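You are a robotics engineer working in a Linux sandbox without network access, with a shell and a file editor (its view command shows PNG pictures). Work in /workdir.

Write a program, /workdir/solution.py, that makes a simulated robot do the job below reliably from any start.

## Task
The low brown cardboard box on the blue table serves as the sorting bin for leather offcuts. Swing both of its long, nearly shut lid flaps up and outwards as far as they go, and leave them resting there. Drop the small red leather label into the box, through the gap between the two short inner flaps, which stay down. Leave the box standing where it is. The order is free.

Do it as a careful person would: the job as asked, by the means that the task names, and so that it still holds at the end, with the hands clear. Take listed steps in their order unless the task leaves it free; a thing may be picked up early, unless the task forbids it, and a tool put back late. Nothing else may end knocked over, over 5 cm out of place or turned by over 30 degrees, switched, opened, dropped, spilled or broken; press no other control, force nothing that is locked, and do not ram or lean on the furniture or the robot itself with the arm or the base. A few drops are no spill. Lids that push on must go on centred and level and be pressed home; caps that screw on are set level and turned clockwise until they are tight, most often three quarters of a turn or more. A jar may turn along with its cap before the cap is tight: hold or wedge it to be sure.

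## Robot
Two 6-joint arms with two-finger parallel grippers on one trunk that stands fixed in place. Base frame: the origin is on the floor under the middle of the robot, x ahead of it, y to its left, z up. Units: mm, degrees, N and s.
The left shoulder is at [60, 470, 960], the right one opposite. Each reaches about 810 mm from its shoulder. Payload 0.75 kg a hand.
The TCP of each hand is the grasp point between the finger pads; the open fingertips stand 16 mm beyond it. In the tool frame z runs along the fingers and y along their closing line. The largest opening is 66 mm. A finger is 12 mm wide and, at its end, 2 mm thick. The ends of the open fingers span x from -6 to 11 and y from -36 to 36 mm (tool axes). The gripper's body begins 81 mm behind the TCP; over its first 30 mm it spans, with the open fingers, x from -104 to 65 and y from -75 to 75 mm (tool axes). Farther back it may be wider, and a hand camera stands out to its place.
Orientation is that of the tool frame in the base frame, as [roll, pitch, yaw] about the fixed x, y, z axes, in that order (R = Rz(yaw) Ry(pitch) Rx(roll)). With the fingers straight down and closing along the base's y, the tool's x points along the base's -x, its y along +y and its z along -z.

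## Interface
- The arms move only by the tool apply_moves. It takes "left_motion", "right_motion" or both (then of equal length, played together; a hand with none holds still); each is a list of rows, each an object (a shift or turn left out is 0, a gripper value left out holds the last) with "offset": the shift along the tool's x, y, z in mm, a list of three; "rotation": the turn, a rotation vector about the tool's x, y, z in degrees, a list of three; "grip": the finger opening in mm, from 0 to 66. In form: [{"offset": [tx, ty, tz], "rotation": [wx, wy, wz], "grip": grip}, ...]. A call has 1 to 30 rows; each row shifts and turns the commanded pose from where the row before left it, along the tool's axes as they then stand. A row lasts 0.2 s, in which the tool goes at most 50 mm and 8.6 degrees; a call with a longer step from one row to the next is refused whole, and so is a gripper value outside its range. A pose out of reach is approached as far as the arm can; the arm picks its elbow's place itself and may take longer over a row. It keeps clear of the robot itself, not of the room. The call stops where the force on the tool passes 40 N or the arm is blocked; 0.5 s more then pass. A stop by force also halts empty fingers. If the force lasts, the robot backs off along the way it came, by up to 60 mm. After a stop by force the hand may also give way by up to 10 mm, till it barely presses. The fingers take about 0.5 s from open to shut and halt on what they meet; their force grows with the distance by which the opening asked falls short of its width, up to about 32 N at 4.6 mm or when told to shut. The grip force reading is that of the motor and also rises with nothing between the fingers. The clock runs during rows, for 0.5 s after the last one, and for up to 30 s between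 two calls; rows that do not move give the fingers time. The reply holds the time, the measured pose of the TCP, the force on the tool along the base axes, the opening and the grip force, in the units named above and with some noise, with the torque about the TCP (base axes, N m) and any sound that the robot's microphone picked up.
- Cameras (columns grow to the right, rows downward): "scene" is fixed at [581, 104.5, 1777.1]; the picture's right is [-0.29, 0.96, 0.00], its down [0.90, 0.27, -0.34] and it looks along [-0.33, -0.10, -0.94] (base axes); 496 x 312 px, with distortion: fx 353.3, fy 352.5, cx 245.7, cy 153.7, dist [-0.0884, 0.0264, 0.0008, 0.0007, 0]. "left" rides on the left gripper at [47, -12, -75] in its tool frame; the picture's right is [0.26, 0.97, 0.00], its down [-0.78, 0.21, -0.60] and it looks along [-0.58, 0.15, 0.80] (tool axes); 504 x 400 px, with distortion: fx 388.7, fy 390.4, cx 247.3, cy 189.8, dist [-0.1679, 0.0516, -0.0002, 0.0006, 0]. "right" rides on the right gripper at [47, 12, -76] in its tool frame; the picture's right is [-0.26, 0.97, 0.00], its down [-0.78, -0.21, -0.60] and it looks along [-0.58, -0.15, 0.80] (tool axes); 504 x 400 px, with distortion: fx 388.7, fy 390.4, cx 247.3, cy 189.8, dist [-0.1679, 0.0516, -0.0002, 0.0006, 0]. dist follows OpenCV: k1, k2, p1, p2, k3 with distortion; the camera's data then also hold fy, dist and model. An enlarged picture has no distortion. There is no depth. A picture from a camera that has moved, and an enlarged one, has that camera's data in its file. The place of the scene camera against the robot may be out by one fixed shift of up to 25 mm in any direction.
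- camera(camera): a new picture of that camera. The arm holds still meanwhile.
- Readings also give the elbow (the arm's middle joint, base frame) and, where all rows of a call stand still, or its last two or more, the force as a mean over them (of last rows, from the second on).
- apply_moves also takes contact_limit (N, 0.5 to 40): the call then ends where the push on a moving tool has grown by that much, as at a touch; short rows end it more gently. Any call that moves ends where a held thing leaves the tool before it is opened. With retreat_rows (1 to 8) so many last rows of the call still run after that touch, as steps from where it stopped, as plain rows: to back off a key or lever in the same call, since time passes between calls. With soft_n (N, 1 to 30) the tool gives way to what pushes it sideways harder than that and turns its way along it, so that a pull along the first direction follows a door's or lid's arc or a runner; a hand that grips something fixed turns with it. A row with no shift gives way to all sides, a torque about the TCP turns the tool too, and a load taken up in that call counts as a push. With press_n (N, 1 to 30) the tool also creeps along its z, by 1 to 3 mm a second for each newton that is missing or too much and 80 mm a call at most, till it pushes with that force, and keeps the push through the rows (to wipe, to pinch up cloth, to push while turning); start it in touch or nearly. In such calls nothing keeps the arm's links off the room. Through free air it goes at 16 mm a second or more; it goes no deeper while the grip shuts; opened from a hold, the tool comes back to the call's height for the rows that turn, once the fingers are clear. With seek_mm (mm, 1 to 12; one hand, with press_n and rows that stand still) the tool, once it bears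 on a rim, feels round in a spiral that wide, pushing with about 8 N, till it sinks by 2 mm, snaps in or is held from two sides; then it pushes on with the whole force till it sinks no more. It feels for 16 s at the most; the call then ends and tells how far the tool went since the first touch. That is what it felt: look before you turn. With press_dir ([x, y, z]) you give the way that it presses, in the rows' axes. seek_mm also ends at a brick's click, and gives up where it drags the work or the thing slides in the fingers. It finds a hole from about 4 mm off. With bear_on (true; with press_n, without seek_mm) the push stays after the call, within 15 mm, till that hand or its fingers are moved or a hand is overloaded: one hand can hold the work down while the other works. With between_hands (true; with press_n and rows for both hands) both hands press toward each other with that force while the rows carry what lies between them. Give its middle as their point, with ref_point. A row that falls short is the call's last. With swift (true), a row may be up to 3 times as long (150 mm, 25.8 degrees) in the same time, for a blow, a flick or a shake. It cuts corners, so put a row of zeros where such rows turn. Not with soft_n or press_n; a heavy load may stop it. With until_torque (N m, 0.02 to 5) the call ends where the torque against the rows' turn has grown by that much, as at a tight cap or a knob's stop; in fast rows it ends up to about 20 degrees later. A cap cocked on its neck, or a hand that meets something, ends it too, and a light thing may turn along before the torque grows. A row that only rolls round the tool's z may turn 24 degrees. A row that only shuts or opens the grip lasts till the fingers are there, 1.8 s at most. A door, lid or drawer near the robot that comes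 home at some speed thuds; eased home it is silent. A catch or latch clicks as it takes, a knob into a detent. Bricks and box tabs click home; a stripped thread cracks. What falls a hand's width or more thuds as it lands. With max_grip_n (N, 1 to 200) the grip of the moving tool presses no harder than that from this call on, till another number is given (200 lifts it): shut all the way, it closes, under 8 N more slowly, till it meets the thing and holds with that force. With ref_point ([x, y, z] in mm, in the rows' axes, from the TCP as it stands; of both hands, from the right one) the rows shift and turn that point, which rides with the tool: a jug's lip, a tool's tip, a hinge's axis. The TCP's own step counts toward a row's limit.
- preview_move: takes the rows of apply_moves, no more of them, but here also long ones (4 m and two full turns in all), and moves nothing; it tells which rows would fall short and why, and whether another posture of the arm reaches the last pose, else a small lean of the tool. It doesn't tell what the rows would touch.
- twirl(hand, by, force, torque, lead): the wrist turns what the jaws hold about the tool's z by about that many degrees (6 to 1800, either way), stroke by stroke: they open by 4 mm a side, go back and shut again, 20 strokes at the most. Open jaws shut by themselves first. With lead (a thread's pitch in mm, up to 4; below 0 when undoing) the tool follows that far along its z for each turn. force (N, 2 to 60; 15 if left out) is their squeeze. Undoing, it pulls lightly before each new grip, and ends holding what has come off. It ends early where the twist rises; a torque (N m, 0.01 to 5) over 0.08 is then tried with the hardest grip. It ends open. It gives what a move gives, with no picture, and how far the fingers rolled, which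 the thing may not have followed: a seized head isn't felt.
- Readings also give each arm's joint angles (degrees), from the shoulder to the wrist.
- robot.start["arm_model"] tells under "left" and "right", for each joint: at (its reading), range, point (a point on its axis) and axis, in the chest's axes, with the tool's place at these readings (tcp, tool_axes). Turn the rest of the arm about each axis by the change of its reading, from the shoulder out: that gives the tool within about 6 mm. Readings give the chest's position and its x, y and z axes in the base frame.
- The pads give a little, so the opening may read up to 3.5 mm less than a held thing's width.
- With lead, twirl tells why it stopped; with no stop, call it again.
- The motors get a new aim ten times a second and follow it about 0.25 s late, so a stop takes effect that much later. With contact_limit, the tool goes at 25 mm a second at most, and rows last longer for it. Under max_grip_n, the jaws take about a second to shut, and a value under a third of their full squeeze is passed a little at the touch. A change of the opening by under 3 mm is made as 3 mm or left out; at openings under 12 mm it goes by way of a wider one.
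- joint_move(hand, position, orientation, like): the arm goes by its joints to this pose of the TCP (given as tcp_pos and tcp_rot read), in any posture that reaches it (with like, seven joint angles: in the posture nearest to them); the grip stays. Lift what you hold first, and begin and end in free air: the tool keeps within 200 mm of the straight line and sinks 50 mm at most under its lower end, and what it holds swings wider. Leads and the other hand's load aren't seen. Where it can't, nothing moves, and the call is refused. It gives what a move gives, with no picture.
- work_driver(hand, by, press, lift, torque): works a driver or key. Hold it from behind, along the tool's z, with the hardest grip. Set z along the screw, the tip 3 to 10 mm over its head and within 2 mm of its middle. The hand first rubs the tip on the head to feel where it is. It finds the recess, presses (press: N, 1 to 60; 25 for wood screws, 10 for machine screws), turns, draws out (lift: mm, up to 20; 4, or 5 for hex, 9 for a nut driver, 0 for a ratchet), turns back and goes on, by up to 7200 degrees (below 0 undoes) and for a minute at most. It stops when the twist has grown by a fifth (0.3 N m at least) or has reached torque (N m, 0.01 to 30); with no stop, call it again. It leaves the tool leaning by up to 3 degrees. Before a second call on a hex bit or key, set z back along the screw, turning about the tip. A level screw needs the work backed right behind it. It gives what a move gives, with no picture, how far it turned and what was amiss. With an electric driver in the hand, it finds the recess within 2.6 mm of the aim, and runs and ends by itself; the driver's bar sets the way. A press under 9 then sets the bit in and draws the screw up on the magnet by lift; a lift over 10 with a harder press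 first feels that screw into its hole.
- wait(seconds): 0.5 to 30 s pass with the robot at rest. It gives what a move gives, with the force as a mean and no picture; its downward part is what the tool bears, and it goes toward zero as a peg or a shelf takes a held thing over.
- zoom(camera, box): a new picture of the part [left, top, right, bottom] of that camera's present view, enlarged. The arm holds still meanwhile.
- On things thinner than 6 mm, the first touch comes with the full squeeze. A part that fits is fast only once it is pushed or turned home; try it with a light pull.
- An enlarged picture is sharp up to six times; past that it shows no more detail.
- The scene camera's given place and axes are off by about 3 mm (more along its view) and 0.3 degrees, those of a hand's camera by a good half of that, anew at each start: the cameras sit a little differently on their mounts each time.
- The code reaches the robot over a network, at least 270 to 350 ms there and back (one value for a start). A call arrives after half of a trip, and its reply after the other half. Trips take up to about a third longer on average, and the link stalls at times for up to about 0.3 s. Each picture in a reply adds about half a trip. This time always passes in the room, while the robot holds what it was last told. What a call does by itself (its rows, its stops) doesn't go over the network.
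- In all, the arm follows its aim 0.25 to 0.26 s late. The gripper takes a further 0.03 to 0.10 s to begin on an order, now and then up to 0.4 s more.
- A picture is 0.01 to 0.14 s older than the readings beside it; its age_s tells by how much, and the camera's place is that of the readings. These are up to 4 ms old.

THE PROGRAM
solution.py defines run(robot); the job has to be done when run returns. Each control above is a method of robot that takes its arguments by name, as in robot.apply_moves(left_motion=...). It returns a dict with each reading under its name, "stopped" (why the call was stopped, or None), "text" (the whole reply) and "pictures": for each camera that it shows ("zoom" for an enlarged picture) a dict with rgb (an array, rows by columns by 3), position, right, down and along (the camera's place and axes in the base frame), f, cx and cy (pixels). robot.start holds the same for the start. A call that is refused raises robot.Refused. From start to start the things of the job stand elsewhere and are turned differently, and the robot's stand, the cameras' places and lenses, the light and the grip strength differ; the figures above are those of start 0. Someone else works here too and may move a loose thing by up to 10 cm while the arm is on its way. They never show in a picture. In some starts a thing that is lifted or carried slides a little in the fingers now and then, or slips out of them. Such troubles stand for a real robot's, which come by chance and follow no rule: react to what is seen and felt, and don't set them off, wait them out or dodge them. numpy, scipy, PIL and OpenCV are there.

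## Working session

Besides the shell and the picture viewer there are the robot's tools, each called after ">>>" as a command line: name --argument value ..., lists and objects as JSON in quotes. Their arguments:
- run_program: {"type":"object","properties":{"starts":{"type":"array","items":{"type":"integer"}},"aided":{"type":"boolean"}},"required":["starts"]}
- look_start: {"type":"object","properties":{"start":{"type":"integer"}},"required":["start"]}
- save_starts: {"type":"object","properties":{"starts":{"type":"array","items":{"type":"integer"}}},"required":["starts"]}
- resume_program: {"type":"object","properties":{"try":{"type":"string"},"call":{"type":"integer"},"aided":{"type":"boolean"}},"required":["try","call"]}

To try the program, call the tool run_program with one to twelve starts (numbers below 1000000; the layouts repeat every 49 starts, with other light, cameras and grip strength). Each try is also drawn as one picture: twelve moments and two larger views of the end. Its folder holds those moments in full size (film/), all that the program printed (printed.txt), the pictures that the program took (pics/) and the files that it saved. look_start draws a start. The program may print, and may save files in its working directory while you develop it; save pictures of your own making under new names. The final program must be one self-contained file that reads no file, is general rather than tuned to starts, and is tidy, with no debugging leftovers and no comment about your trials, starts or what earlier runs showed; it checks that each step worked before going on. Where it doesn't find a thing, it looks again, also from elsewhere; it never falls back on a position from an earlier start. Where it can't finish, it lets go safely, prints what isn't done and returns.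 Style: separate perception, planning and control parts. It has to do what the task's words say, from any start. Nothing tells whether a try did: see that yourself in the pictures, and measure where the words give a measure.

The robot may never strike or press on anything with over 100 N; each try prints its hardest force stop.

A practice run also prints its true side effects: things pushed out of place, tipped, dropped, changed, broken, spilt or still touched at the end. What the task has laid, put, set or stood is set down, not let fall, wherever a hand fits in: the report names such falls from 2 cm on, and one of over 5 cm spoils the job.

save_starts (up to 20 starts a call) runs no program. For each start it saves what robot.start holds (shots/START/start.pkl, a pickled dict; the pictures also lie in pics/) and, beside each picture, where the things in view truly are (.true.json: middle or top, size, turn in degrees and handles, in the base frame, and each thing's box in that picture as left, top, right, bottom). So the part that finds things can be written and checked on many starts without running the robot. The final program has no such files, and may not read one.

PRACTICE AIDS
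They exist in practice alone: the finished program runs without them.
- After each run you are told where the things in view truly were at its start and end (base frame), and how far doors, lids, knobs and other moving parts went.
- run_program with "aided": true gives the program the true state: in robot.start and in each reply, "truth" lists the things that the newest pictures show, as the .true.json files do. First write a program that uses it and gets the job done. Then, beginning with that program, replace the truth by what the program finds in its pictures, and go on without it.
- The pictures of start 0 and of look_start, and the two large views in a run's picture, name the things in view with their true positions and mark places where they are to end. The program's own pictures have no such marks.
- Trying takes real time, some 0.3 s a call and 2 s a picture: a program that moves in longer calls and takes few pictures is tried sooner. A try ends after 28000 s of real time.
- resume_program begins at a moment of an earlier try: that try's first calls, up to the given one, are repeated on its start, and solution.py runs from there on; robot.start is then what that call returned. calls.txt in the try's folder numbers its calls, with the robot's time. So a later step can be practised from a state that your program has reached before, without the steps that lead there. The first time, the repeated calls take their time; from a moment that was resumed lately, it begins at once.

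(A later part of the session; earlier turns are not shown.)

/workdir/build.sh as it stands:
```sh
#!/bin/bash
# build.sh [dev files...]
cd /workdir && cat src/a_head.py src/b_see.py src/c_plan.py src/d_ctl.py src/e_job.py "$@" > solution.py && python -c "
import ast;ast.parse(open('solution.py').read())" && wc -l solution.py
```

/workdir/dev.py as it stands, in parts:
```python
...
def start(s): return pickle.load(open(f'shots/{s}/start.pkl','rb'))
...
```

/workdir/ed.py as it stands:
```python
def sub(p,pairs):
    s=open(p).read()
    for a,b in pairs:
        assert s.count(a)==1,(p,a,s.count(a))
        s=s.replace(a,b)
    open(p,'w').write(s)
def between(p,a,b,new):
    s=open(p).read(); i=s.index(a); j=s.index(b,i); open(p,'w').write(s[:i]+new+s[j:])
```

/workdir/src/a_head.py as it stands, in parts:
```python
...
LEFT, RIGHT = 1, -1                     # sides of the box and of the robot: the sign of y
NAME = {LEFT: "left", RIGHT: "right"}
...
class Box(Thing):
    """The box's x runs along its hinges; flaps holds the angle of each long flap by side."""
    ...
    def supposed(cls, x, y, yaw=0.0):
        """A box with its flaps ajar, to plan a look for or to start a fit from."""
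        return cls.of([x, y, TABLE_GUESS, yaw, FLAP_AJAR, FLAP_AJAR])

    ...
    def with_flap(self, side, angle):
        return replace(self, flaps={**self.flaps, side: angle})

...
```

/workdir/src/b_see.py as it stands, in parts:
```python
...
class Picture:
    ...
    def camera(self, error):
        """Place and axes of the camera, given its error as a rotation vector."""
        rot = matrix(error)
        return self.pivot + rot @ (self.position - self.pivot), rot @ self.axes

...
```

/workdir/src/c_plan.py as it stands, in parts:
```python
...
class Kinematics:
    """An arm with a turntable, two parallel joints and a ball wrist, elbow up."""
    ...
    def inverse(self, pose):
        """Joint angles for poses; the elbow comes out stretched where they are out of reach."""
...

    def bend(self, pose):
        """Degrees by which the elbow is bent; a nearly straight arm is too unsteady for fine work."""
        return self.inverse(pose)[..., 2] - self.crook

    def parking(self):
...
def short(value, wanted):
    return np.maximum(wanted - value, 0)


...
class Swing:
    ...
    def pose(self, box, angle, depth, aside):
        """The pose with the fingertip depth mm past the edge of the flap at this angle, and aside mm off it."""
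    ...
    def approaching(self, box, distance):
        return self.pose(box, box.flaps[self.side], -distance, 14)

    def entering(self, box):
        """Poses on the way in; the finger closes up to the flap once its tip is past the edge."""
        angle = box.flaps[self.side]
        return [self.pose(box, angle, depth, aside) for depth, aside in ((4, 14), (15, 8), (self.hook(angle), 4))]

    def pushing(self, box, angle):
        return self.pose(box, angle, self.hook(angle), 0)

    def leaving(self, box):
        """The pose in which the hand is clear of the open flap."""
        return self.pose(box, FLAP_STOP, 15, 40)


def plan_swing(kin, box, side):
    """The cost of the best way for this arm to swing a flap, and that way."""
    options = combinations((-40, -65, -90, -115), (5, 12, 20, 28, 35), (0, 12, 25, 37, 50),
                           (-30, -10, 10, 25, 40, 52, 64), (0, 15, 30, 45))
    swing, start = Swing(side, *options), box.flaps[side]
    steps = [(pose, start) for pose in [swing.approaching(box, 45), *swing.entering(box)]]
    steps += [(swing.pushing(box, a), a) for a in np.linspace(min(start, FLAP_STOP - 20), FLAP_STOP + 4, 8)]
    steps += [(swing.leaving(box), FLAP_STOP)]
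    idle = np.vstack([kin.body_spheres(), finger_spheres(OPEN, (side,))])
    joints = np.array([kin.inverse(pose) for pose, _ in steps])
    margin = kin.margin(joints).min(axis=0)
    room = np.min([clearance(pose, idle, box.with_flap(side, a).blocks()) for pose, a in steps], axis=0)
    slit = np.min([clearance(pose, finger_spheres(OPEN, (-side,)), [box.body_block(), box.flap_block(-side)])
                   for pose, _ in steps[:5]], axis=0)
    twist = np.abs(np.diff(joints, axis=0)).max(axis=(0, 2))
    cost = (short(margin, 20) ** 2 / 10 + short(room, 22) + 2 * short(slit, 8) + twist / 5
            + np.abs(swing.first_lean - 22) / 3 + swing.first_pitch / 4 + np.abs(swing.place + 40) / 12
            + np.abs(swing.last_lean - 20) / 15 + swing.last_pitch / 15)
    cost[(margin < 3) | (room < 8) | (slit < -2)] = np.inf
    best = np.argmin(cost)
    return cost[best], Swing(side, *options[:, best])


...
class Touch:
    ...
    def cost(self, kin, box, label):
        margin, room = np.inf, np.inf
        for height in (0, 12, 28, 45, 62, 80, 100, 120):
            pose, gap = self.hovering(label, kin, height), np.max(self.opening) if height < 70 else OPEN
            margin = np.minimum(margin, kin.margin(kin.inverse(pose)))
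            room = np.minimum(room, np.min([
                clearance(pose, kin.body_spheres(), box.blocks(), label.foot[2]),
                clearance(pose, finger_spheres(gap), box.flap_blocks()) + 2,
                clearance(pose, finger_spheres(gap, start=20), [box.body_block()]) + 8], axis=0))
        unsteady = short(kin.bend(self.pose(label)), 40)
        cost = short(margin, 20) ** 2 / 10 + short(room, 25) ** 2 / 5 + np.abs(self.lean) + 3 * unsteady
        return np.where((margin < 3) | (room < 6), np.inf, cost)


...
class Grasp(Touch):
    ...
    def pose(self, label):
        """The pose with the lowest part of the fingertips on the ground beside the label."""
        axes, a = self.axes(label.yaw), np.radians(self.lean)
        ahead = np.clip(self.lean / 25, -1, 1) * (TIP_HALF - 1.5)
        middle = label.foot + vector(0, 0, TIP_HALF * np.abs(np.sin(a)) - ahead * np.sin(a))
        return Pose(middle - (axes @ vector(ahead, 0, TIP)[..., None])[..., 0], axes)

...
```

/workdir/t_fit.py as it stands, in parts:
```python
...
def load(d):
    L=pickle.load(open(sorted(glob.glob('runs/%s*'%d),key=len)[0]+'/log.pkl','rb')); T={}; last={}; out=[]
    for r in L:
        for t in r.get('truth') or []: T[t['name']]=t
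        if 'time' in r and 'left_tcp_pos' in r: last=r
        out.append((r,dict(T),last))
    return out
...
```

View /workdir/runs/029_start3044/film.png

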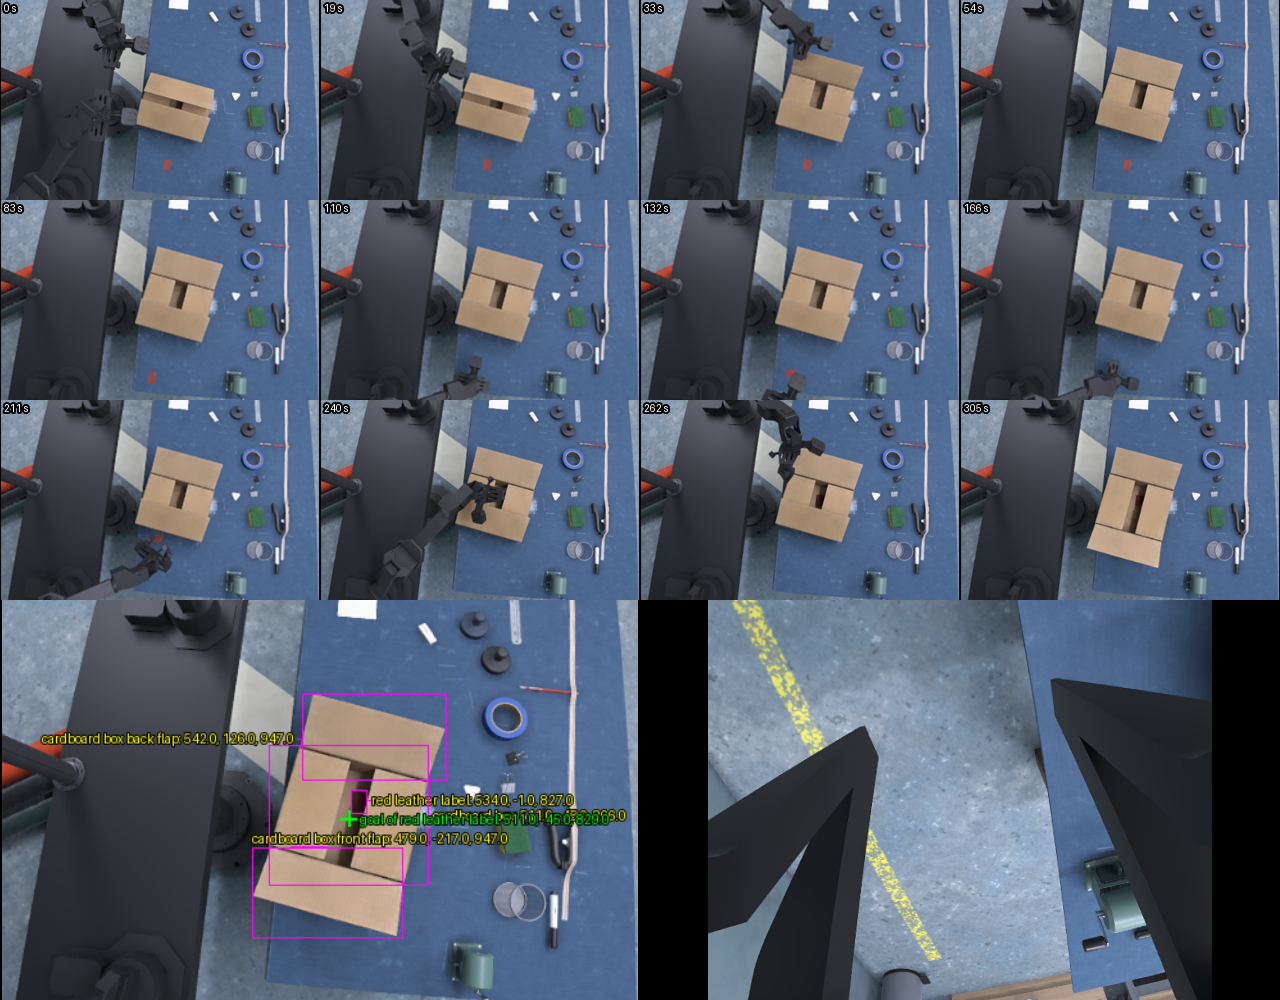

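```bash
cd /workdir && ls runs/029_start3044 runs/029_start3044/film; ls runs/029_start3044/pics | grep png | tr '\n' ' '; echo; sed -n '95,150p' runs/029_start3044/calls.txt | tr '\n' ';'; echo; ls runs/029_start3083/pics | grep png | tr '\n' ' '; cat spy.py; cat resume.py
```

```text
runs/029_start3044:
calls.txt
film
film.png
pics
printed.txt
solution.py

runs/029_start3044/film:
00_0s.png
01_19s.png
02_33s.png
03_54s.png
04_83s.png
05_110s.png
06_132s.png
07_166s.png
08_211s.png
09_240s.png
10_262s.png
11_305s.png
000_left.png 000_right.png 000_scene.png 006_scene.png 007_scene.png 008_zoom.png 011_scene.png 012_left.png 014_left.png 017_left.png 021_zoom.png 023_zoom.png 025_zoom.png 028_zoom.png 030_zoom.png 032_zoom.png 034_zoom.png 037_zoom.png 039_zoom.png 041_zoom.png 045_scene.png 046_zoom.png 049_scene.png 050_right.png 051_right.png 053_right.png 058_scene.png 059_zoom.png 062_scene.png 063_right.png 064_right.png 066_right.png 068_right.png 083_right.png 089_scene.png 090_zoom.png 093_scene.png 094_right.png 095_right.png 097_right.png 099_right.png 113_right.png 119_scene.png 120_zoom.png 123_scene.png 124_right.png 125_right.png 127_right.png 129_right.png 143_right.png 146_scene.png 147_right.png 149_right.png 152_right.png 155_scene.png 156_zoom.png 158_scene.png 159_left.png 161_left.png 164_left.png 168_zoom.png 170_zoom.png 172_zoom.png 174_zoom.png 176_zoom.png 178_zoom.png 180_zoom.png 191_scene.png 192_zoom.png 
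95 178.1 s camera;96 185.4 s apply_moves;97 186.5 s joint_move;98 188.5 s apply_moves;99 194.3 s apply_moves;100 194.6 s camera;101 195.2 s zoom;102 210.5 s apply_moves;103 210.9 s camera;104 211.5 s camera;105 212.0 s camera;106 213.7 s apply_moves;107 214.0 s camera;108 215.4 s apply_moves;109 215.8 s camera;110 217.1 s apply_moves;111 218.1 s apply_moves;112 219.1 s apply_moves;113 220.2 s apply_moves;114 221.2 s apply_moves;115 222.3 s apply_moves;116 223.3 s apply_moves;117 224.4 s apply_moves;118 225.4 s apply_moves;119 228.5 s apply_moves;120 229.9 s apply_moves;121 233.6 s apply_moves;122 234.0 s camera;123 239.7 s apply_moves;124 240.1 s camera;125 240.7 s camera;126 243.0 s apply_moves;127 243.4 s camera;128 245.3 s apply_moves;129 247.3 s apply_moves;130 247.7 s camera;131 254.9 s apply_moves;132 255.3 s camera;133 255.9 s zoom;134 262.0 s apply_moves;135 262.3 s camera;136 262.9 s camera;137 265.8 s apply_moves;138 266.1 s camera;139 267.4 s apply_moves;140 268.7 s apply_moves;141 269.0 s camera;142 271.6 s apply_moves;143 276.4 s apply_moves;144 276.8 s zoom;145 278.0 s apply_moves;146 278.4 s zoom;147 279.6 s apply_moves;148 279.9 s zoom;149 281.2 s apply_moves;150 281.5 s zoom;
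000_left.png 000_right.png 000_scene.png 006_scene.png 007_scene.png 008_zoom.png 011_scene.png 012_left.png 014_left.png 018_left.png 022_zoom.png 024_zoom.png 026_zoom.png 028_zoom.png 031_zoom.png 033_zoom.png 035_zoom.png 038_zoom.png 040_zoom.png 042_zoom.png 044_zoom.png 047_zoom.png 049_zoom.png 053_scene.png 054_zoom.png 057_scene.png 058_right.png 059_right.png 061_right.png 063_right.png 077_right.png 082_scene.png 083_right.png 085_right.png 089_right.png 093_scene.png 094_zoom.png 097_scene.png 098_right.png 100_right.png 102_right.png 106_zoom.png 108_zoom.png 111_zoom.png 113_zoom.png 115_zoom.png 117_zoom.png 119_zoom.png 121_zoom.png 125_scene.png 126_zoom.png 

# ---- development wrapper (not part of the final program) ----
import pickle as _pickle
np.set_printoptions(precision=1, suppress=True, linewidth=250)
class _Spy:
    def __init__(s, robot):
        s._r=robot; s.log=[robot.start]; s.start=robot.start; s.Refused=robot.Refused; s.truth={}; s.n=0; s.up(robot.start)
    def up(s,r):
        for t in r.get('truth',None) or []: s.truth[t['name']]=t
    def __getattr__(s,name):
        f=getattr(s._r,name)
        def call(**kw):
            r=f(**kw); s.n+=1; r=dict(r); r['call']=(name,kw); s.log.append(r); s.up(r)
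            if 'sound' in r.get('text','').lower() and 'time' in r: note('   sound:',[l for l in r['text'].split('\n') if 'sound' in l.lower()])
            return r
        return call
    def state(s):
        T=s.truth
        if 'cardboard box' not in T or 'cardboard box front flap' not in T or 'cardboard box back flap' not in T: return ''
        b=T['cardboard box']; l=T.get('red leather label',{})
        return f"|| box {np.array(b['centre'])} {b['yaw']} t{b.get('tilt')} L {T['cardboard box back flap']['now']} R {T['cardboard box front flap']['now']} lab {np.array(l.get('centre',0))} {l.get('yaw')} t{l.get('tilt')}"
SPY=None; _F=open('trace.txt','w')
def note(*a): print(f'[{SPY.n}]',*a,file=_F,flush=True)
def _wrap(owner,name,after=None,before=None):
    f=owner[name] if isinstance(owner,dict) else getattr(owner,name)
    def g(*a,**k):
        if before: before(*a,**k)
        try: r=f(*a,**k)
        except Setback as e: note('  !!',name,e,SPY.state()); raise
        if after: after(r,*a,**k)
        return r
    if isinstance(owner,dict): owner[name]=g
    else: setattr(owner,name,g)
_wrap(OutlineFit,'solve',lambda f,o,*a: note('     fit',f.thing.values(),'d',(f.thing.values()-o.prior[:-3])[:4],'err',f.error,'%d %.2f'%(f.count,f.support)))
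_wrap(Job,'survey',lambda r,j: note('SURVEY',j.box.values(),j.label and j.label.values(),'shift',j.scene.shift,SPY.state()))
_wrap(Job,'choose',lambda r,j,p,purpose,*a: note(' plan',purpose,r[0].name,r[1].spot if isinstance(r[1],Release) else '' if isinstance(r[1],Pose) else type(r[1]).__name__+str(np.hstack(list(vars(r[1]).values())))))
_wrap(globals(),'drift',lambda r,*a: note('   drift %.2f'%r,np.isfinite(a[0]-a[1]).sum(),SPY.state()))
_wrap(globals(),'find_label',lambda r,*a: note('   label',r and r.values()))
def _mv(r,arm,*p,**k):
    if np.linalg.norm(np.diff([q.position for q in p],axis=0))>0 or k.get('free',True): note('    move',k,'miss',arm.pose.position-p[-1].position,'F',SPY.log[-1].get(arm.name+'_ft_force'))
_wrap(Arm,'move',_mv)
_wrap(Arm,'touch_down',lambda r,arm,h: note('   touch from %.1f'%h,[(q[arm.name+'_tcp_pos'][2],q[arm.name+'_ft_force'][2]) for q in SPY.log[-8:] if 'time' in q]))
_wrap(Arm,'grip',lambda r,arm,*a,**k: note('   grip',a,arm.gap,SPY.state()))
for _n in ('open_flap','tip_label_off','drag_label','deliver_label','search_label','look_for_label','put_label_back'):
    _wrap(Job,_n,lambda r,j,*a,n=_n: note(' done',n,r,SPY.state()))
_run=run
def run(robot):
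    global SPY
    SPY=_Spy(robot)
    try: _run(SPY)
    finally: _pickle.dump(SPY.log,open('log.pkl','wb'))

# ---- development: go on from the middle of an earlier try ----
_MODEL={'left': {'at': [59.77, 13.06, 0.0, 57.66, -0.01, 109.84, 59.67], 'range': [[-175.0, 175.0], [-104.0, 70.0], [0.0, 0.0], [2.0, 178.0], [-175.0, 175.0], [-105.0, 126.0], [-175.0, 175.0]], 'point': [[60.0, 470.0, -48.0], [60.0, 470.0, 0.0], [60.0, 470.0, 0.0], [123.3, 361.3, 278.8], [218.3, 198.2, 344.9], [265.9, 116.7, 377.9], [265.4, 117.5, 273.1]], 'axis': [[0.0, 0.0, -1.0], [0.8641, 0.5034, 0.0], [0.0, 0.0, 0.0], [0.8641, 0.5034, 0.0], [-0.4752, 0.8156, -0.3303], [0.864, 0.5035, 0.0002], [0.0047, -0.0084, 1.0]], 'slides': [False, False, False, False, False, False, False], 'tcp': [265.0, 118.3, 178.1], 'tool_axes': [[-1.0, 0.0009, 0.0039], [0.0009, 1.0, 0.0084], [-0.0039, 0.0084, -1.0]]}, 'right': {'at': [59.91, 15.19, 0.0, 54.62, -0.06, 110.81, 59.86], 'range': [[-175.0, 175.0], [-104.0, 70.0], [0.0, 0.0], [2.0, 178.0], [-175.0, 175.0], [-105.0, 126.0], [-175.0, 175.0]], 'point': [[60.0, -470.0, -48.1], [60.0, -470.0, 0.0], [60.0, -470.0, 0.0], [128.2, -352.2, 273.9], [222.3, -189.8, 342.9], [269.4, -108.6, 377.4], [268.9, -109.6, 272.7]], 'axis': [[0.0, 0.0, 1.0], [-0.8653, 0.5013, 0.0], [0.0, 0.0, 0.0], [-0.8653, 0.5013, 0.0], [0.4705, 0.8121, 0.3451], [-0.8651, 0.5016, -0.0011], [-0.0045, -0.0099, -0.9999]], 'slides': [False, False, False, False, False, False, False], 'tcp': [268.5, -110.6, 177.7], 'tool_axes': [[-1.0, 0.0003, 0.0037], [0.0003, 1.0, -0.0099], [-0.0037, -0.0099, -0.9999]]}}
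_run2=run
class _Res:
    def __init__(s,r):
        s._r=r; s.start=dict(r.wait(seconds=0.5)); s.start.setdefault('arm_model',_MODEL); s.start['pictures']={}; T={}
        for n in ('left','right','scene'):
            q=r.camera(camera=n); s.start['pictures'][n]=q['pictures'][n]
            for t in q['truth']: T[t['name']]=t
        s.start['truth']=list(T.values())
    def __getattr__(s,n): return getattr(s._r,n)
def discover_box(picture,*a,**k):
    T=SPY.truth; b=T['cardboard box']; box=Box(np.array([*b['centre'][:2],820.]),b['yaw'],{LEFT:T['cardboard box back flap']['now'],RIGHT:T['cardboard box front flap']['now']})
    return OutlineFit(picture,box,NO_ERROR,[30,30,30,5,1,1,.3,.3,.3]).solve(20).thing
_init=Job.__init__
def _init2(j,r):
    _init(j,r); j.pushed_home={LEFT,RIGHT}
Job.__init__=_init2
def run(robot): _run2(_Res(robot))
```

```bash
cd /workdir && sed -n '150,170p' runs/029_start3044/calls.txt | tr '\n' ';'; python - <<'E'
import cv2,numpy as np
ims=[cv2.imread(f'runs/029_start3044/pics/{n}.png') for n in ('168_zoom','174_zoom','178_zoom','180_zoom')]
ims=[cv2.resize(i,(700,440)) for i in ims]
cv2.imwrite('tmp/m29.png',np.vstack([np.hstack(ims[:2]),np.hstack(ims[2:])]))
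ims=[cv2.imread(f'runs/029_start3083/pics/{n}.png') for n in ('085_right','089_right','126_zoom')]
ims=[cv2.resize(i,(504,400)) for i in ims]
cv2.imwrite('tmp/m29b.png',np.hstack(ims))
E
```

```text
150 281.5 s zoom;151 282.8 s apply_moves;152 283.1 s zoom;153 284.4 s apply_moves;154 284.8 s zoom;155 286.0 s apply_moves;156 286.4 s zoom;157 288.2 s apply_moves;158 289.3 s joint_move;159 290.7 s apply_moves;160 291.8 s joint_move;161 293.2 s apply_moves;162 294.3 s joint_move;163 295.8 s apply_moves;164 296.8 s joint_move;165 303.6 s apply_moves;166 303.9 s camera;167 304.5 s zoom;
```

View /workdir/tmp/m29.png

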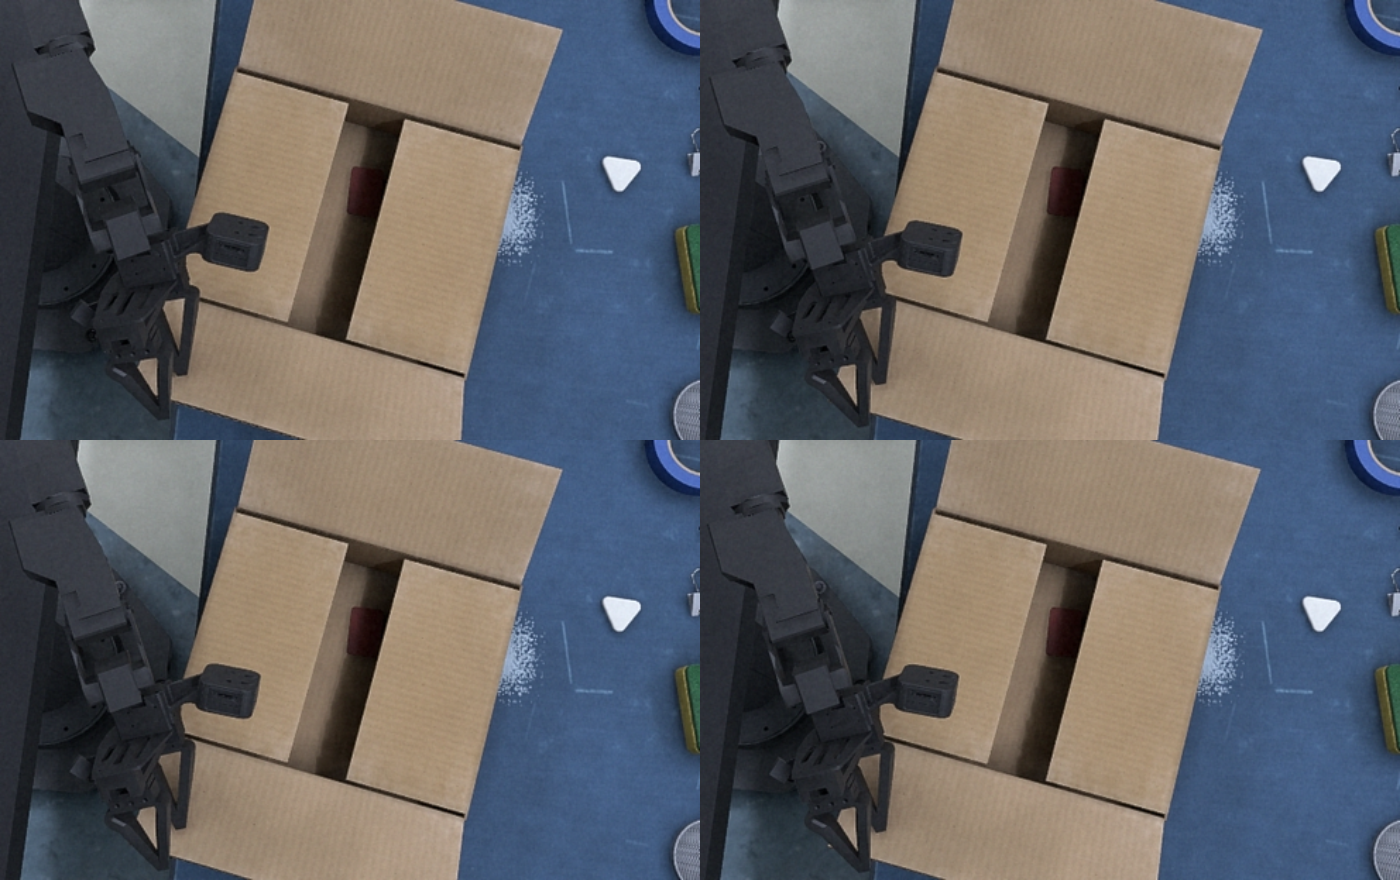

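View /workdir/tmp/m29b.png

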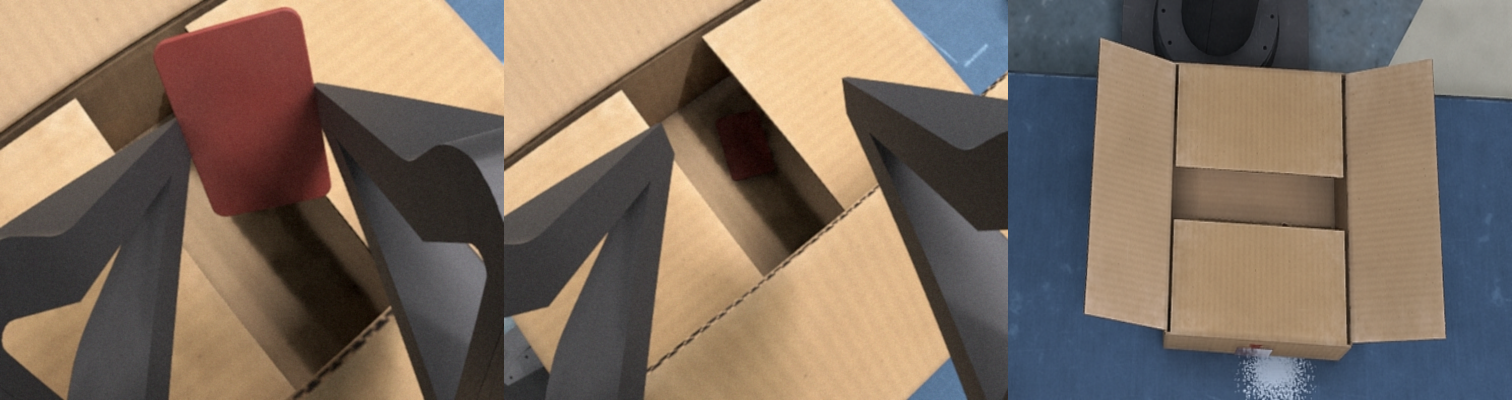

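```bash
cd /workdir && cat > solution.py <<'E'
import numpy as np
def show(r):
    print({k:v for k,v in r.items() if k.startswith('left') or k=='stopped'})
def run(robot):
    show(robot.start)
    print(robot.start.get('text','')[:600])
    show(robot.wait(seconds=1))
    robot.camera(camera='left'); robot.camera(camera='scene')
E
```

```text
(no output)
```

>>> resume_program --try "029_start3044" --call 157

```text
start 3044: the program ran to its end; ended at 291 s after 3 calls; force stops 1, the hardest at 40 N; side effects: none; picture: runs/030_start3044/film.png
truly, at the start (base frame, mm): cardboard box front flap middle [499.0, -113.0, 947.0], turned to -60.3 degrees (shut -90.0, open 60.0); cardboard box back flap middle [525.0, 23.0, 947.0], turned to -60.3 degrees (shut -90.0, open 60.0); red leather label middle [500.0, -314.0, 821.0], turned -92.0 degrees; cardboard box middle [512.0, -45.0, 866.0], turned -11.0 degrees; cardboard box left flap middle [423.0, -28.0, 912.0], turned to -90.0 degrees (shut -90.0, open 60.0); cardboard box right flap middle [601.0, -62.0, 912.0], turned to -90.0 degrees (shut -90.0, open 60.0)
truly, at the end (base frame, mm): cardboard box front flap middle [479.0, -217.0, 947.0], turned to 60.0 degrees (shut -90.0, open 60.0); cardboard box back flap middle [542.0, 126.0, 947.0], turned to 60.0 degrees (shut -90.0, open 60.0); red leather label middle [534.0, -1.0, 827.0], turned 88.0 degrees; cardboard box middle [511.0, -45.0, 866.0], turned -10.0 degrees; cardboard box left flap middle [421.0, -29.0, 913.0], turned to -90.0 degrees (shut -90.0, open 60.0); cardboard box right flap middle [600.0, -62.0, 913.0], turned to -90.0 degrees (shut -90.0, open 60.0)
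truly, parts that move: cardboard box front flap turns from -90 (shut) to 60 (open) degrees: -60.3 at the start, -61.2 to 60 on the way, 60 at the end; cardboard box back flap turns from -90 (shut) to 60 (open) degrees: -60.3 at the start, -60.3 to 60 on the way, 60 at the end; cardboard box left flap turns from -90 (shut) to 60 (open) degrees: -90 at the start, -90 to -90 on the way, -90 at the end; cardboard box right flap turns from -90 (shut) to 60 (open) degrees: -90 at the start, -90 to -90 on the way, -90 at the end; shavings box slides from 0 (shut) to 40 (open) mm: 0 at the start, 0 to 0 on the way, 0 at the end; sharpener crank turns from 0 (shut) to 360 (open) degrees: 0 at the start, 0 to 0 on the way, 0 at the end; silver binder clip arm turns from 0 (shut) to 30 (open) degrees: -0 at the start, -0 to -0 on the way, -0 at the end; black binder clip arm turns from 0 (shut) to 30 (open) degrees: -0 at the start, -0 to -0 on the way, -0 at the end
{'stopped': 'stopped in row 4 (left hand): the force on the tool passed its limit at 40 N (the readings are from after the stop); the commanded pose is now the measured one', 'left_tcp_pos': [359.9, -225.0, 1021.5], 'left_tcp_rot': [-114.0, 12.4, -162.1], 'left_ft_force': [-5.3, 14.0, 0.4], 'left_wrist_torque': [0.3, 0.21, -0.02], 'left_finger_gap': 66.0, 'left_gripper_force': 0.1, 'left_joint angles': [66.7, 52.3, 0.0, 36.8, 0.1, 24.4, 76.3], 'left_elbow': [167.9, 218.9, 1095.9], "left joints allow a turn about the tool's z of": [250.0, -100.0]}
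time: 288.2
left_tcp_pos: [359.9, -225.0, 1021.5]
left_tcp_rot: [-114.0, 12.4, -162.1]
left_ft_force: [-5.3, 14.0, 0.4]
left_wrist_torque: [0.3, 0.21, -0.02]
left_finger_gap: 66.0
left_gripper_force: 0.1
left_joint angles: [66.7, 52.3, 0.0, 36.8, 0.1, 24.4, 76.3]
left_elbow: [167.9, 218.9, 1095.9]
right_tcp_pos: [351.7, -520.4, 1151.6]
right_tcp_rot: [179.5, 2.0, 179.2]
right_ft_force: [2.9, 0.8, 3.9]
right_wrist_torque: [-0.04, 0.31, -0.07]
right_finger_gap: 48.2
right_gripper_force: 0.0
right_joint angles: [-10.3, -10.8, 0.0, 84.3, 0.8, 104.8, -9.4]
right_elbow: [62.0, -470.0, 1266.0]
left j
{'stopped': None, 'left_tcp_pos': [359.8, -225.4, 1021.6], 'left_tcp_rot': [-113.9, 12.4, -162.1], 'left_ft_force': [-3.7, 7.7, 2.2], 'left_mean force': [-3.26, 8.65, 2.23], 'left_wrist_torque': [0.36, 0.09, 0.0], 'left_finger_gap': 66.0, 'left_gripper_force': 0.0, 'left_joint angles': [66.7, 52.3, 0.0, 36.8, 0.1, 24.2, 76.4], 'left_elbow': [167.9, 218.9, 1095.9]}
```

```bash
cd /workdir && ./build.sh && ls shots | wc -l && cat > t_bend.py <<'E'
import pickle,glob,json,sys,numpy as np
import importlib; S=importlib.import_module(sys.argv[1] if len(sys.argv)>1 else 'solution')
globals().update({k:getattr(S,k) for k in dir(S) if not k.startswith('__')})
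seen={}
for d in glob.glob('shots/*'):
    n=int(d.split('/')[1])
    if n%49 in seen: continue
    f=glob.glob(d+'/pics/*scene.true.json')
    T=json.load(open(f[0])); T=T if isinstance(T,list) else T.get('things',T)
    b=[t for t in T if t['name']=='cardboard box']
    if b: seen[n%49]=(d,b[0])
for l,(d,b) in sorted(seen.items()):
    st=pickle.load(open(d+'/start.pkl','rb'))
    kins={s:Kinematics(s,st['arm_model'][NAME[s]],st['chest position']) for s in (LEFT,RIGHT)}
    box=Box.supposed(*b['centre'][:2],b['yaw']); out=[]
    for side,bx in ((LEFT,box),(RIGHT,box.with_flap(LEFT,60))):
        res=[]
        for s,kin in kins.items():
            c,sw=plan_swing(kin,bx,side)
            P=[sw.approaching(bx,45),*sw.entering(bx)]+[sw.pushing(bx,a) for a in np.linspace(-60,64,8)]+[sw.leaving(bx)]
            J=np.array([kin.inverse(p) for p in P]); k=J[:,2].argmin()
            res.append((c,'%s c%3.0f b%2.0f w%3.0f'%(NAME[s][0],c,J[k,2]-kin.crook,J[k,4])))
        res.sort(); out.append(res[0][1]+' ('+res[1][1]+')')
    print('%2d'%l,'%3.0f %4.0f %3.0f'%(*b['centre'][:2],b['yaw']),'|',' | '.join(out))
print(kin.crook)
E
python t_bend.py
```

```text
1463 solution.py
60
 0 456    3 -12 | l c 22 b34 w102 (r cinf b 0 w110) | l c 12 b30 w 55 (r c 33 b29 w 98)
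 1 470   17   0 | l c 27 b40 w 97 (r c 27 b27 w 24) | l c 16 b32 w 50 (r c 21 b37 w 90)
 2 470   26   0 | l c 26 b37 w 96 (r c 45 b19 w 27) | l c 13 b33 w 50 (r c 22 b32 w 92)
 3 520 -135   0 | r c  8 b35 w 73 (l cinf b 0 w115) | r c 10 b42 w 92 (l cinf b 0 w106)
 4 469 -162  -7 | r c  4 b41 w 60 (l cinf b 0 w115) | r c  7 b42 w105 (l cinf b 0 w107)
 5 500   45   4 | l c 27 b39 w 97 (r cinf b 0 w109) | l c 16 b31 w 51 (r c 24 b31 w 89)
 6 512  -45 -11 | l c 30 b37 w 82 (r c 30 b25 w 28) | r c 21 b35 w 95 (l c 25 b28 w 23)
 7 484   76   0 | l c 19 b31 w111 (r cinf b 0 w108) | l c  8 b34 w 45 (r cinf b 0 w117)
 8 557  100   0 | l c 23 b31 w103 (r cinf b 0 w107) | l c 13 b37 w 61 (r cinf b 0 w115)
 9 520  -19   0 | r c 23 b32 w 30 (l c 37 b31 w 90) | r c 21 b45 w 83 (l cinf b 0 w109)
10 468    1   0 | r c 20 b29 w 36 (l c 27 b32 w100) | l c 19 b27 w 41 (r c 21 b45 w 88)
11 470    7   0 | r c 25 b30 w 47 (l c 27 b35 w 98) | l c 16 b30 w 40 (r c 21 b42 w 89)
12 507   31 -10 | l c 24 b30 w102 (r cinf b 0 w108) | l c 12 b34 w 63 (r cinf b 0 w118)
13 470  -95   0 | r c  6 b31 w 65 (l cinf b 0 w117) | r c 10 b41 w 96 (l cinf b 0 w108)
14 520    9   0 | l c 30 b40 w 88 (r cinf b 0 w110) | r c 22 b31 w 88 (l c 24 b28 w 47)
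15 470 -143   0 | r c  4 b37 w 64 (l cinf b 0 w116) | r c  7 b41 w104 (l cinf b 0 w107)
16 465   49  11 | r c 23 b34 w 26 (l c 28 b31 w106) | l c 13 b34 w 44 (r c 20 b46 w 79)
17 470  -58   0 | r c 10 b32 w 56 (l c 40 b31 w 90) | r c 14 b31 w102 (l cinf b 0 w109)
18 481 -114  -4 | r c  6 b33 w 63 (l cinf b 0 w116) | r c 10 b41 w 97 (l cinf b 0 w108)
19 463   44   6 | l c 25 b32 w100 (r c 31 b25 w 48) | l c 12 b30 w 40 (r c 21 b38 w 86)
20 520 -168   0 | r c  6 b37 w 74 (l cinf b 0 w115) | r c  8 b32 w105 (l cinf b 0 w106)
21 461   88  -5 | l c 12 b34 w107 (r cinf b 0 w108) | l c  6 b34 w 66 (r cinf b 0 w117)
22 470   35   0 | l c 24 b29 w107 (r cinf b 0 w110) | l c 13 b32 w 60 (r c 25 b30 w 95)
23 520  -44   0 | r c 17 b28 w 65 (l c 40 b30 w 86) | r c 17 b37 w 92 (l cinf b 0 w109)
24 520  -24   0 | r c 23 b35 w 29 (l c 38 b41 w 82) | r c 20 b34 w 95 (l cinf b 0 w109)
25 518  -74  -3 | r c 14 b34 w 37 (l c 63 b19 w 88) | r c 17 b34 w103 (l cinf b 0 w108)
26 470  -44   0 | r c 12 b33 w 56 (l c 38 b39 w 87) | r c 16 b31 w104 (l cinf b 0 w109)
27 551   69  10 | l c 30 b39 w 91 (r cinf b 0 w108) | l c 20 b30 w 36 (r c 33 b36 w 73)
28 470  -51   0 | r c 11 b31 w 62 (l c 39 b35 w 89) | r c 15 b34 w102 (l cinf b 0 w109)
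29 520 -140   0 | r c  8 b37 w 73 (l cinf b 0 w115) | r c 10 b44 w 91 (l cinf b 0 w106)
30 520 -105   0 | r c 10 b34 w 51 (l cinf b 0 w116) | r c 12 b38 w 96 (l cinf b 0 w107)
31 451  -52   3 | r c  9 b30 w 65 (l c 43 b28 w 95) | r c 12 b30 w101 (l cinf b 0 w109)
32 520  -48   0 | r c 16 b32 w 37 (l c 43 b28 w 87) | r c 17 b39 w 91 (l cinf b 0 w108)
33 470  -70   0 | r c  9 b30 w 64 (l c 53 b22 w 93) | r c 13 b37 w100 (l cinf b 0 w109)
34 451    4  -7 | l c 24 b34 w 94 (r c 42 b19 w 44) | l c 12 b34 w 43 (r c 24 b29 w100)
35 520  -14   0 | r c 25 b28 w 31 (l c 35 b27 w 93) | r c 21 b43 w 84 (l cinf b 0 w109)
36 480   38   2 | l c 26 b30 w 98 (r cinf b 0 w110) | l c 13 b33 w 49 (r c 23 b33 w 91)
37 470 -154   0 | r c  4 b41 w 63 (l cinf b 0 w116) | r c  7 b44 w102 (l cinf b 0 w106)
38 470   35   0 | l c 24 b29 w107 (r cinf b 0 w110) | l c 13 b32 w 60 (r c 25 b30 w 95)
39 478  -69   6 | r c  9 b31 w 72 (l cinf b 0 w118) | r c 10 b35 w 95 (l cinf b 0 w108)
40 470 -133   0 | r c  4 b33 w 65 (l cinf b 0 w116) | r c  7 b37 w105 (l cinf b 0 w107)
41 470   11   0 | r c 25 b27 w 49 (l c 27 b37 w 98) | l c 15 b28 w 52 (r c 21 b40 w 89)
42 520  -67   0 | r c 14 b36 w 54 (l cinf b 0 w116) | r c 17 b36 w100 (l cinf b 0 w108)
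43 500   64   6 | l c 25 b31 w 98 (r cinf b 0 w109) | l c 13 b30 w 51 (r c 31 b33 w 80)
44 531  -19  -7 | l c 30 b38 w 83 (r cinf b 0 w110) | r c 25 b30 w 94 (l c 25 b28 w 25)
45 570    4   0 | l c 36 b33 w 85 (r cinf b 0 w109) | r c 28 b28 w 87 (l cinf b 0 w109)
46 470  -46   0 | r c 11 b33 w 55 (l c 39 b38 w 88) | r c 15 b32 w104 (l cinf b 0 w109)
47 518  -45  11 | r c 13 b32 w 64 (l cinf b 0 w117) | r c 14 b37 w 93 (l cinf b 0 w108)
48 570   16   0 | l c 32 b30 w 88 (r cinf b 0 w108) | r c 33 b35 w 80 (l cinf b 0 w109)
11.216878404768185
```

```bash
cd /workdir && cp solution.py tmp/sol_old.py && python - <<'E'
from ed import sub
sub('src/c_plan.py',[
('''    def bend(self, pose):
        """Degrees by which the elbow is bent; a nearly straight arm is too unsteady for fine work."""
        return self.inverse(pose)[..., 2] - self.crook
''','''    def bend(self, joints):
        """Degrees by which the elbow is bent. A nearly straight arm is unsteady, and its friction reads as a push."""
        return joints[..., 2] - self.crook
'''),
('''short(kin.bend(self.pose(label)), 40)''','''short(kin.bend(kin.inverse(self.pose(label))), 40)'''),
('''    cost = (short(margin, 20) ** 2 / 10 + short(room, 22) + 2 * short(slit, 8) + twist / 5
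''','''    stretch = short(kin.bend(joints).min(axis=0), 35)
    cost = (short(margin, 20) ** 2 / 10 + short(room, 22) + 2 * short(slit, 8) + twist / 5 + stretch ** 2 / 3
'''),
])
E
./build.sh && sed -i 's/res.append((c,.*/res.append((c,"%s c%3.0f b%2.0f m%2.0f"%(NAME[s][0],c,J[k,2]-kin.crook,kin.margin(J).min()),tuple(int(v) for v in list(vars(sw).values())[1:])))/; s/res.sort(); out.append.*/res.sort(); out.append(res[0][1]+" %-26s"%str(res[0][2]).replace(" ",""))/' t_bend.py && cp tmp/sol_old.py sol_old_tmp.py && python t_bend.py sol_old_tmp > tmp/b_old.txt; python t_bend.py > tmp/b_new.txt; rm sol_old_tmp.py; python - <<'E'
import re
for a,b in zip(open('/workdir/tmp/b_old.txt'),open('/workdir/tmp/b_new.txt')):
    A,B=a.strip('\n').split('|'),b.strip('\n').split('|')
    if len(A)<3: continue
    for x,y,n in zip(A[1:],B[1:],'LR'):
        if x.split()[-1]!=y.split()[-1] or x.split()[0]!=y.split()[0]: print(A[0][:2],n,x.strip(),'->',y.strip())
        elif int(re.search(r'b ?(\d+)',y)[1])<31: print(A[0][:2],n,'stays',y.strip())
E
```

```text
1464 solution.py
 0 R l c 12 b30 m16 (-65,28,0,52,30) -> l c 12 b36 m21 (-65,35,0,64,15)
 1 R l c 16 b32 m14 (-90,28,0,64,15) -> l c 17 b36 m19 (-90,28,0,64,45)
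 2 R l c 13 b33 m19 (-115,28,0,64,0) -> l c 15 b35 m21 (-115,35,0,64,0)
 5 R l c 16 b31 m14 (-90,28,0,64,15) -> l c 17 b35 m18 (-90,28,0,64,45)
 7 L l c 19 b31 m15 (-115,20,12,25,0) -> l c 20 b37 m23 (-90,12,12,25,0)
 8 L l c 23 b31 m17 (-115,12,12,25,0) -> l c 24 b36 m21 (-65,12,25,25,0)
10 L r c 20 b29 m15 (-115,20,0,64,45) -> r c 28 b34 m12 (-115,20,12,64,30)
10 R l c 19 b27 m13 (-90,35,0,64,15) -> r c 21 b45 m19 (-90,20,50,25,0)
11 L r c 25 b30 m13 (-115,20,12,64,30) -> l c 27 b35 m20 (-115,20,37,25,0)
11 R l c 16 b30 m16 (-90,35,0,64,15) -> l c 19 b34 m18 (-115,20,0,64,45)
12 L l c 24 b30 m16 (-115,12,12,25,0) -> l c 24 b34 m20 (-65,12,25,25,0)
13 L r c  6 b31 m17 (-40,20,0,64,0) -> r c  8 b35 m21 (-40,20,0,40,45)
14 R r c 22 b31 m17 (-90,20,50,10,0) -> r c 23 b37 m23 (-115,20,50,10,0)
17 L r c 10 b32 m18 (-65,20,0,52,30) -> r c 10 b34 m20 (-90,20,0,64,0)
17 R r c 14 b31 m17 (-65,20,25,25,0) -> r c 15 b38 m24 (-90,20,25,25,0)
19 L l c 25 b32 m18 (-65,12,25,25,0) -> l c 26 b37 m21 (-90,12,25,25,0)
19 R l c 12 b30 m16 (-40,35,0,64,15) -> l c 13 b37 m23 (-115,28,0,64,0)
20 R r c  8 b32 m18 (-40,20,12,25,0) -> r c  9 b41 m24 (-65,20,12,25,0)
21 R l c  6 b34 m20 (-40,20,0,64,0) -> l c  6 b35 m21 (-40,20,0,52,15)
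22 L l c 24 b29 m15 (-115,12,12,25,0) -> l c 24 b35 m21 (-65,12,25,25,0)
22 R l c 13 b32 m18 (-115,20,0,64,0) -> l c 13 b37 m23 (-115,28,0,64,0)
23 L r c 17 b28 m14 (-115,20,0,64,15) -> r c 20 b36 m17 (-115,20,0,64,45)
24 R r c 20 b34 m20 (-115,20,37,25,0) -> r c 20 b47 m31 (-90,20,50,10,0)
25 L r c 14 b34 m20 (-90,20,0,52,45) -> r c 14 b35 m21 (-115,20,0,52,30)
25 R r c 17 b34 m20 (-115,20,25,25,0) -> r c 17 b45 m22 (-90,20,37,25,0)
26 L r c 12 b33 m19 (-90,20,0,52,30) -> r c 12 b36 m22 (-115,20,0,64,0)
26 R r c 16 b31 m17 (-90,20,25,25,0) -> r c 17 b37 m23 (-115,20,25,25,0)
27 R stays l c 27 b30 m14 (-115,28,0,64,30)
28 L r c 11 b31 m17 (-90,20,0,64,0) -> r c 12 b36 m21 (-90,20,0,52,30)
30 L r c 10 b34 m20 (-65,20,0,40,45) -> r c 10 b36 m22 (-90,20,0,64,0)
31 L r c  9 b30 m16 (-40,20,0,52,30) -> r c 10 b36 m22 (-40,20,0,52,45)
31 R r c 12 b30 m16 (-40,20,25,25,0) -> r c 12 b38 m24 (-65,20,25,25,0)
33 L r c  9 b30 m16 (-65,20,0,64,0) -> r c 10 b36 m22 (-40,20,0,52,45)
35 L r c 25 b28 m14 (-115,20,12,64,45) -> l c 36 b34 m20 (-115,20,50,10,0)
36 L l c 26 b30 m16 (-65,12,25,25,0) -> l c 26 b37 m21 (-90,12,25,25,0)
38 L l c 24 b29 m15 (-115,12,12,25,0) -> l c 24 b35 m21 (-65,12,25,25,0)
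38 R l c 13 b32 m18 (-115,20,0,64,0) -> l c 13 b37 m23 (-115,28,0,64,0)
39 L r c  9 b31 m17 (-40,20,0,40,45) -> r c 10 b37 m23 (-90,20,0,40,30)
41 L r c 25 b27 m13 (-115,20,12,64,30) -> l c 27 b37 m21 (-115,20,37,25,0)
41 R l c 15 b28 m14 (-90,28,0,64,15) -> l c 18 b36 m19 (-115,20,0,64,45)
43 L l c 25 b31 m17 (-65,12,25,25,0) -> l c 26 b37 m21 (-90,12,25,25,0)
43 R l c 13 b30 m15 (-65,28,0,64,15) -> l c 13 b34 m20 (-115,28,0,64,0)
44 R r c 25 b30 m16 (-115,20,50,25,0) -> r c 30 b40 m26 (-90,12,50,10,0)
45 R r c 28 b28 m14 (-115,20,50,10,0) -> r c 31 b34 m20 (-90,12,50,10,0)
46 R r c 15 b32 m18 (-90,20,25,25,0) -> r c 17 b38 m23 (-115,20,25,25,0)
47 L r c 13 b32 m18 (-115,20,0,40,30) -> r c 14 b39 m20 (-115,20,0,64,15)
48 L l c 32 b30 m16 (-115,12,37,10,0) -> l c 36 b39 m25 (-115,20,50,10,0)
```

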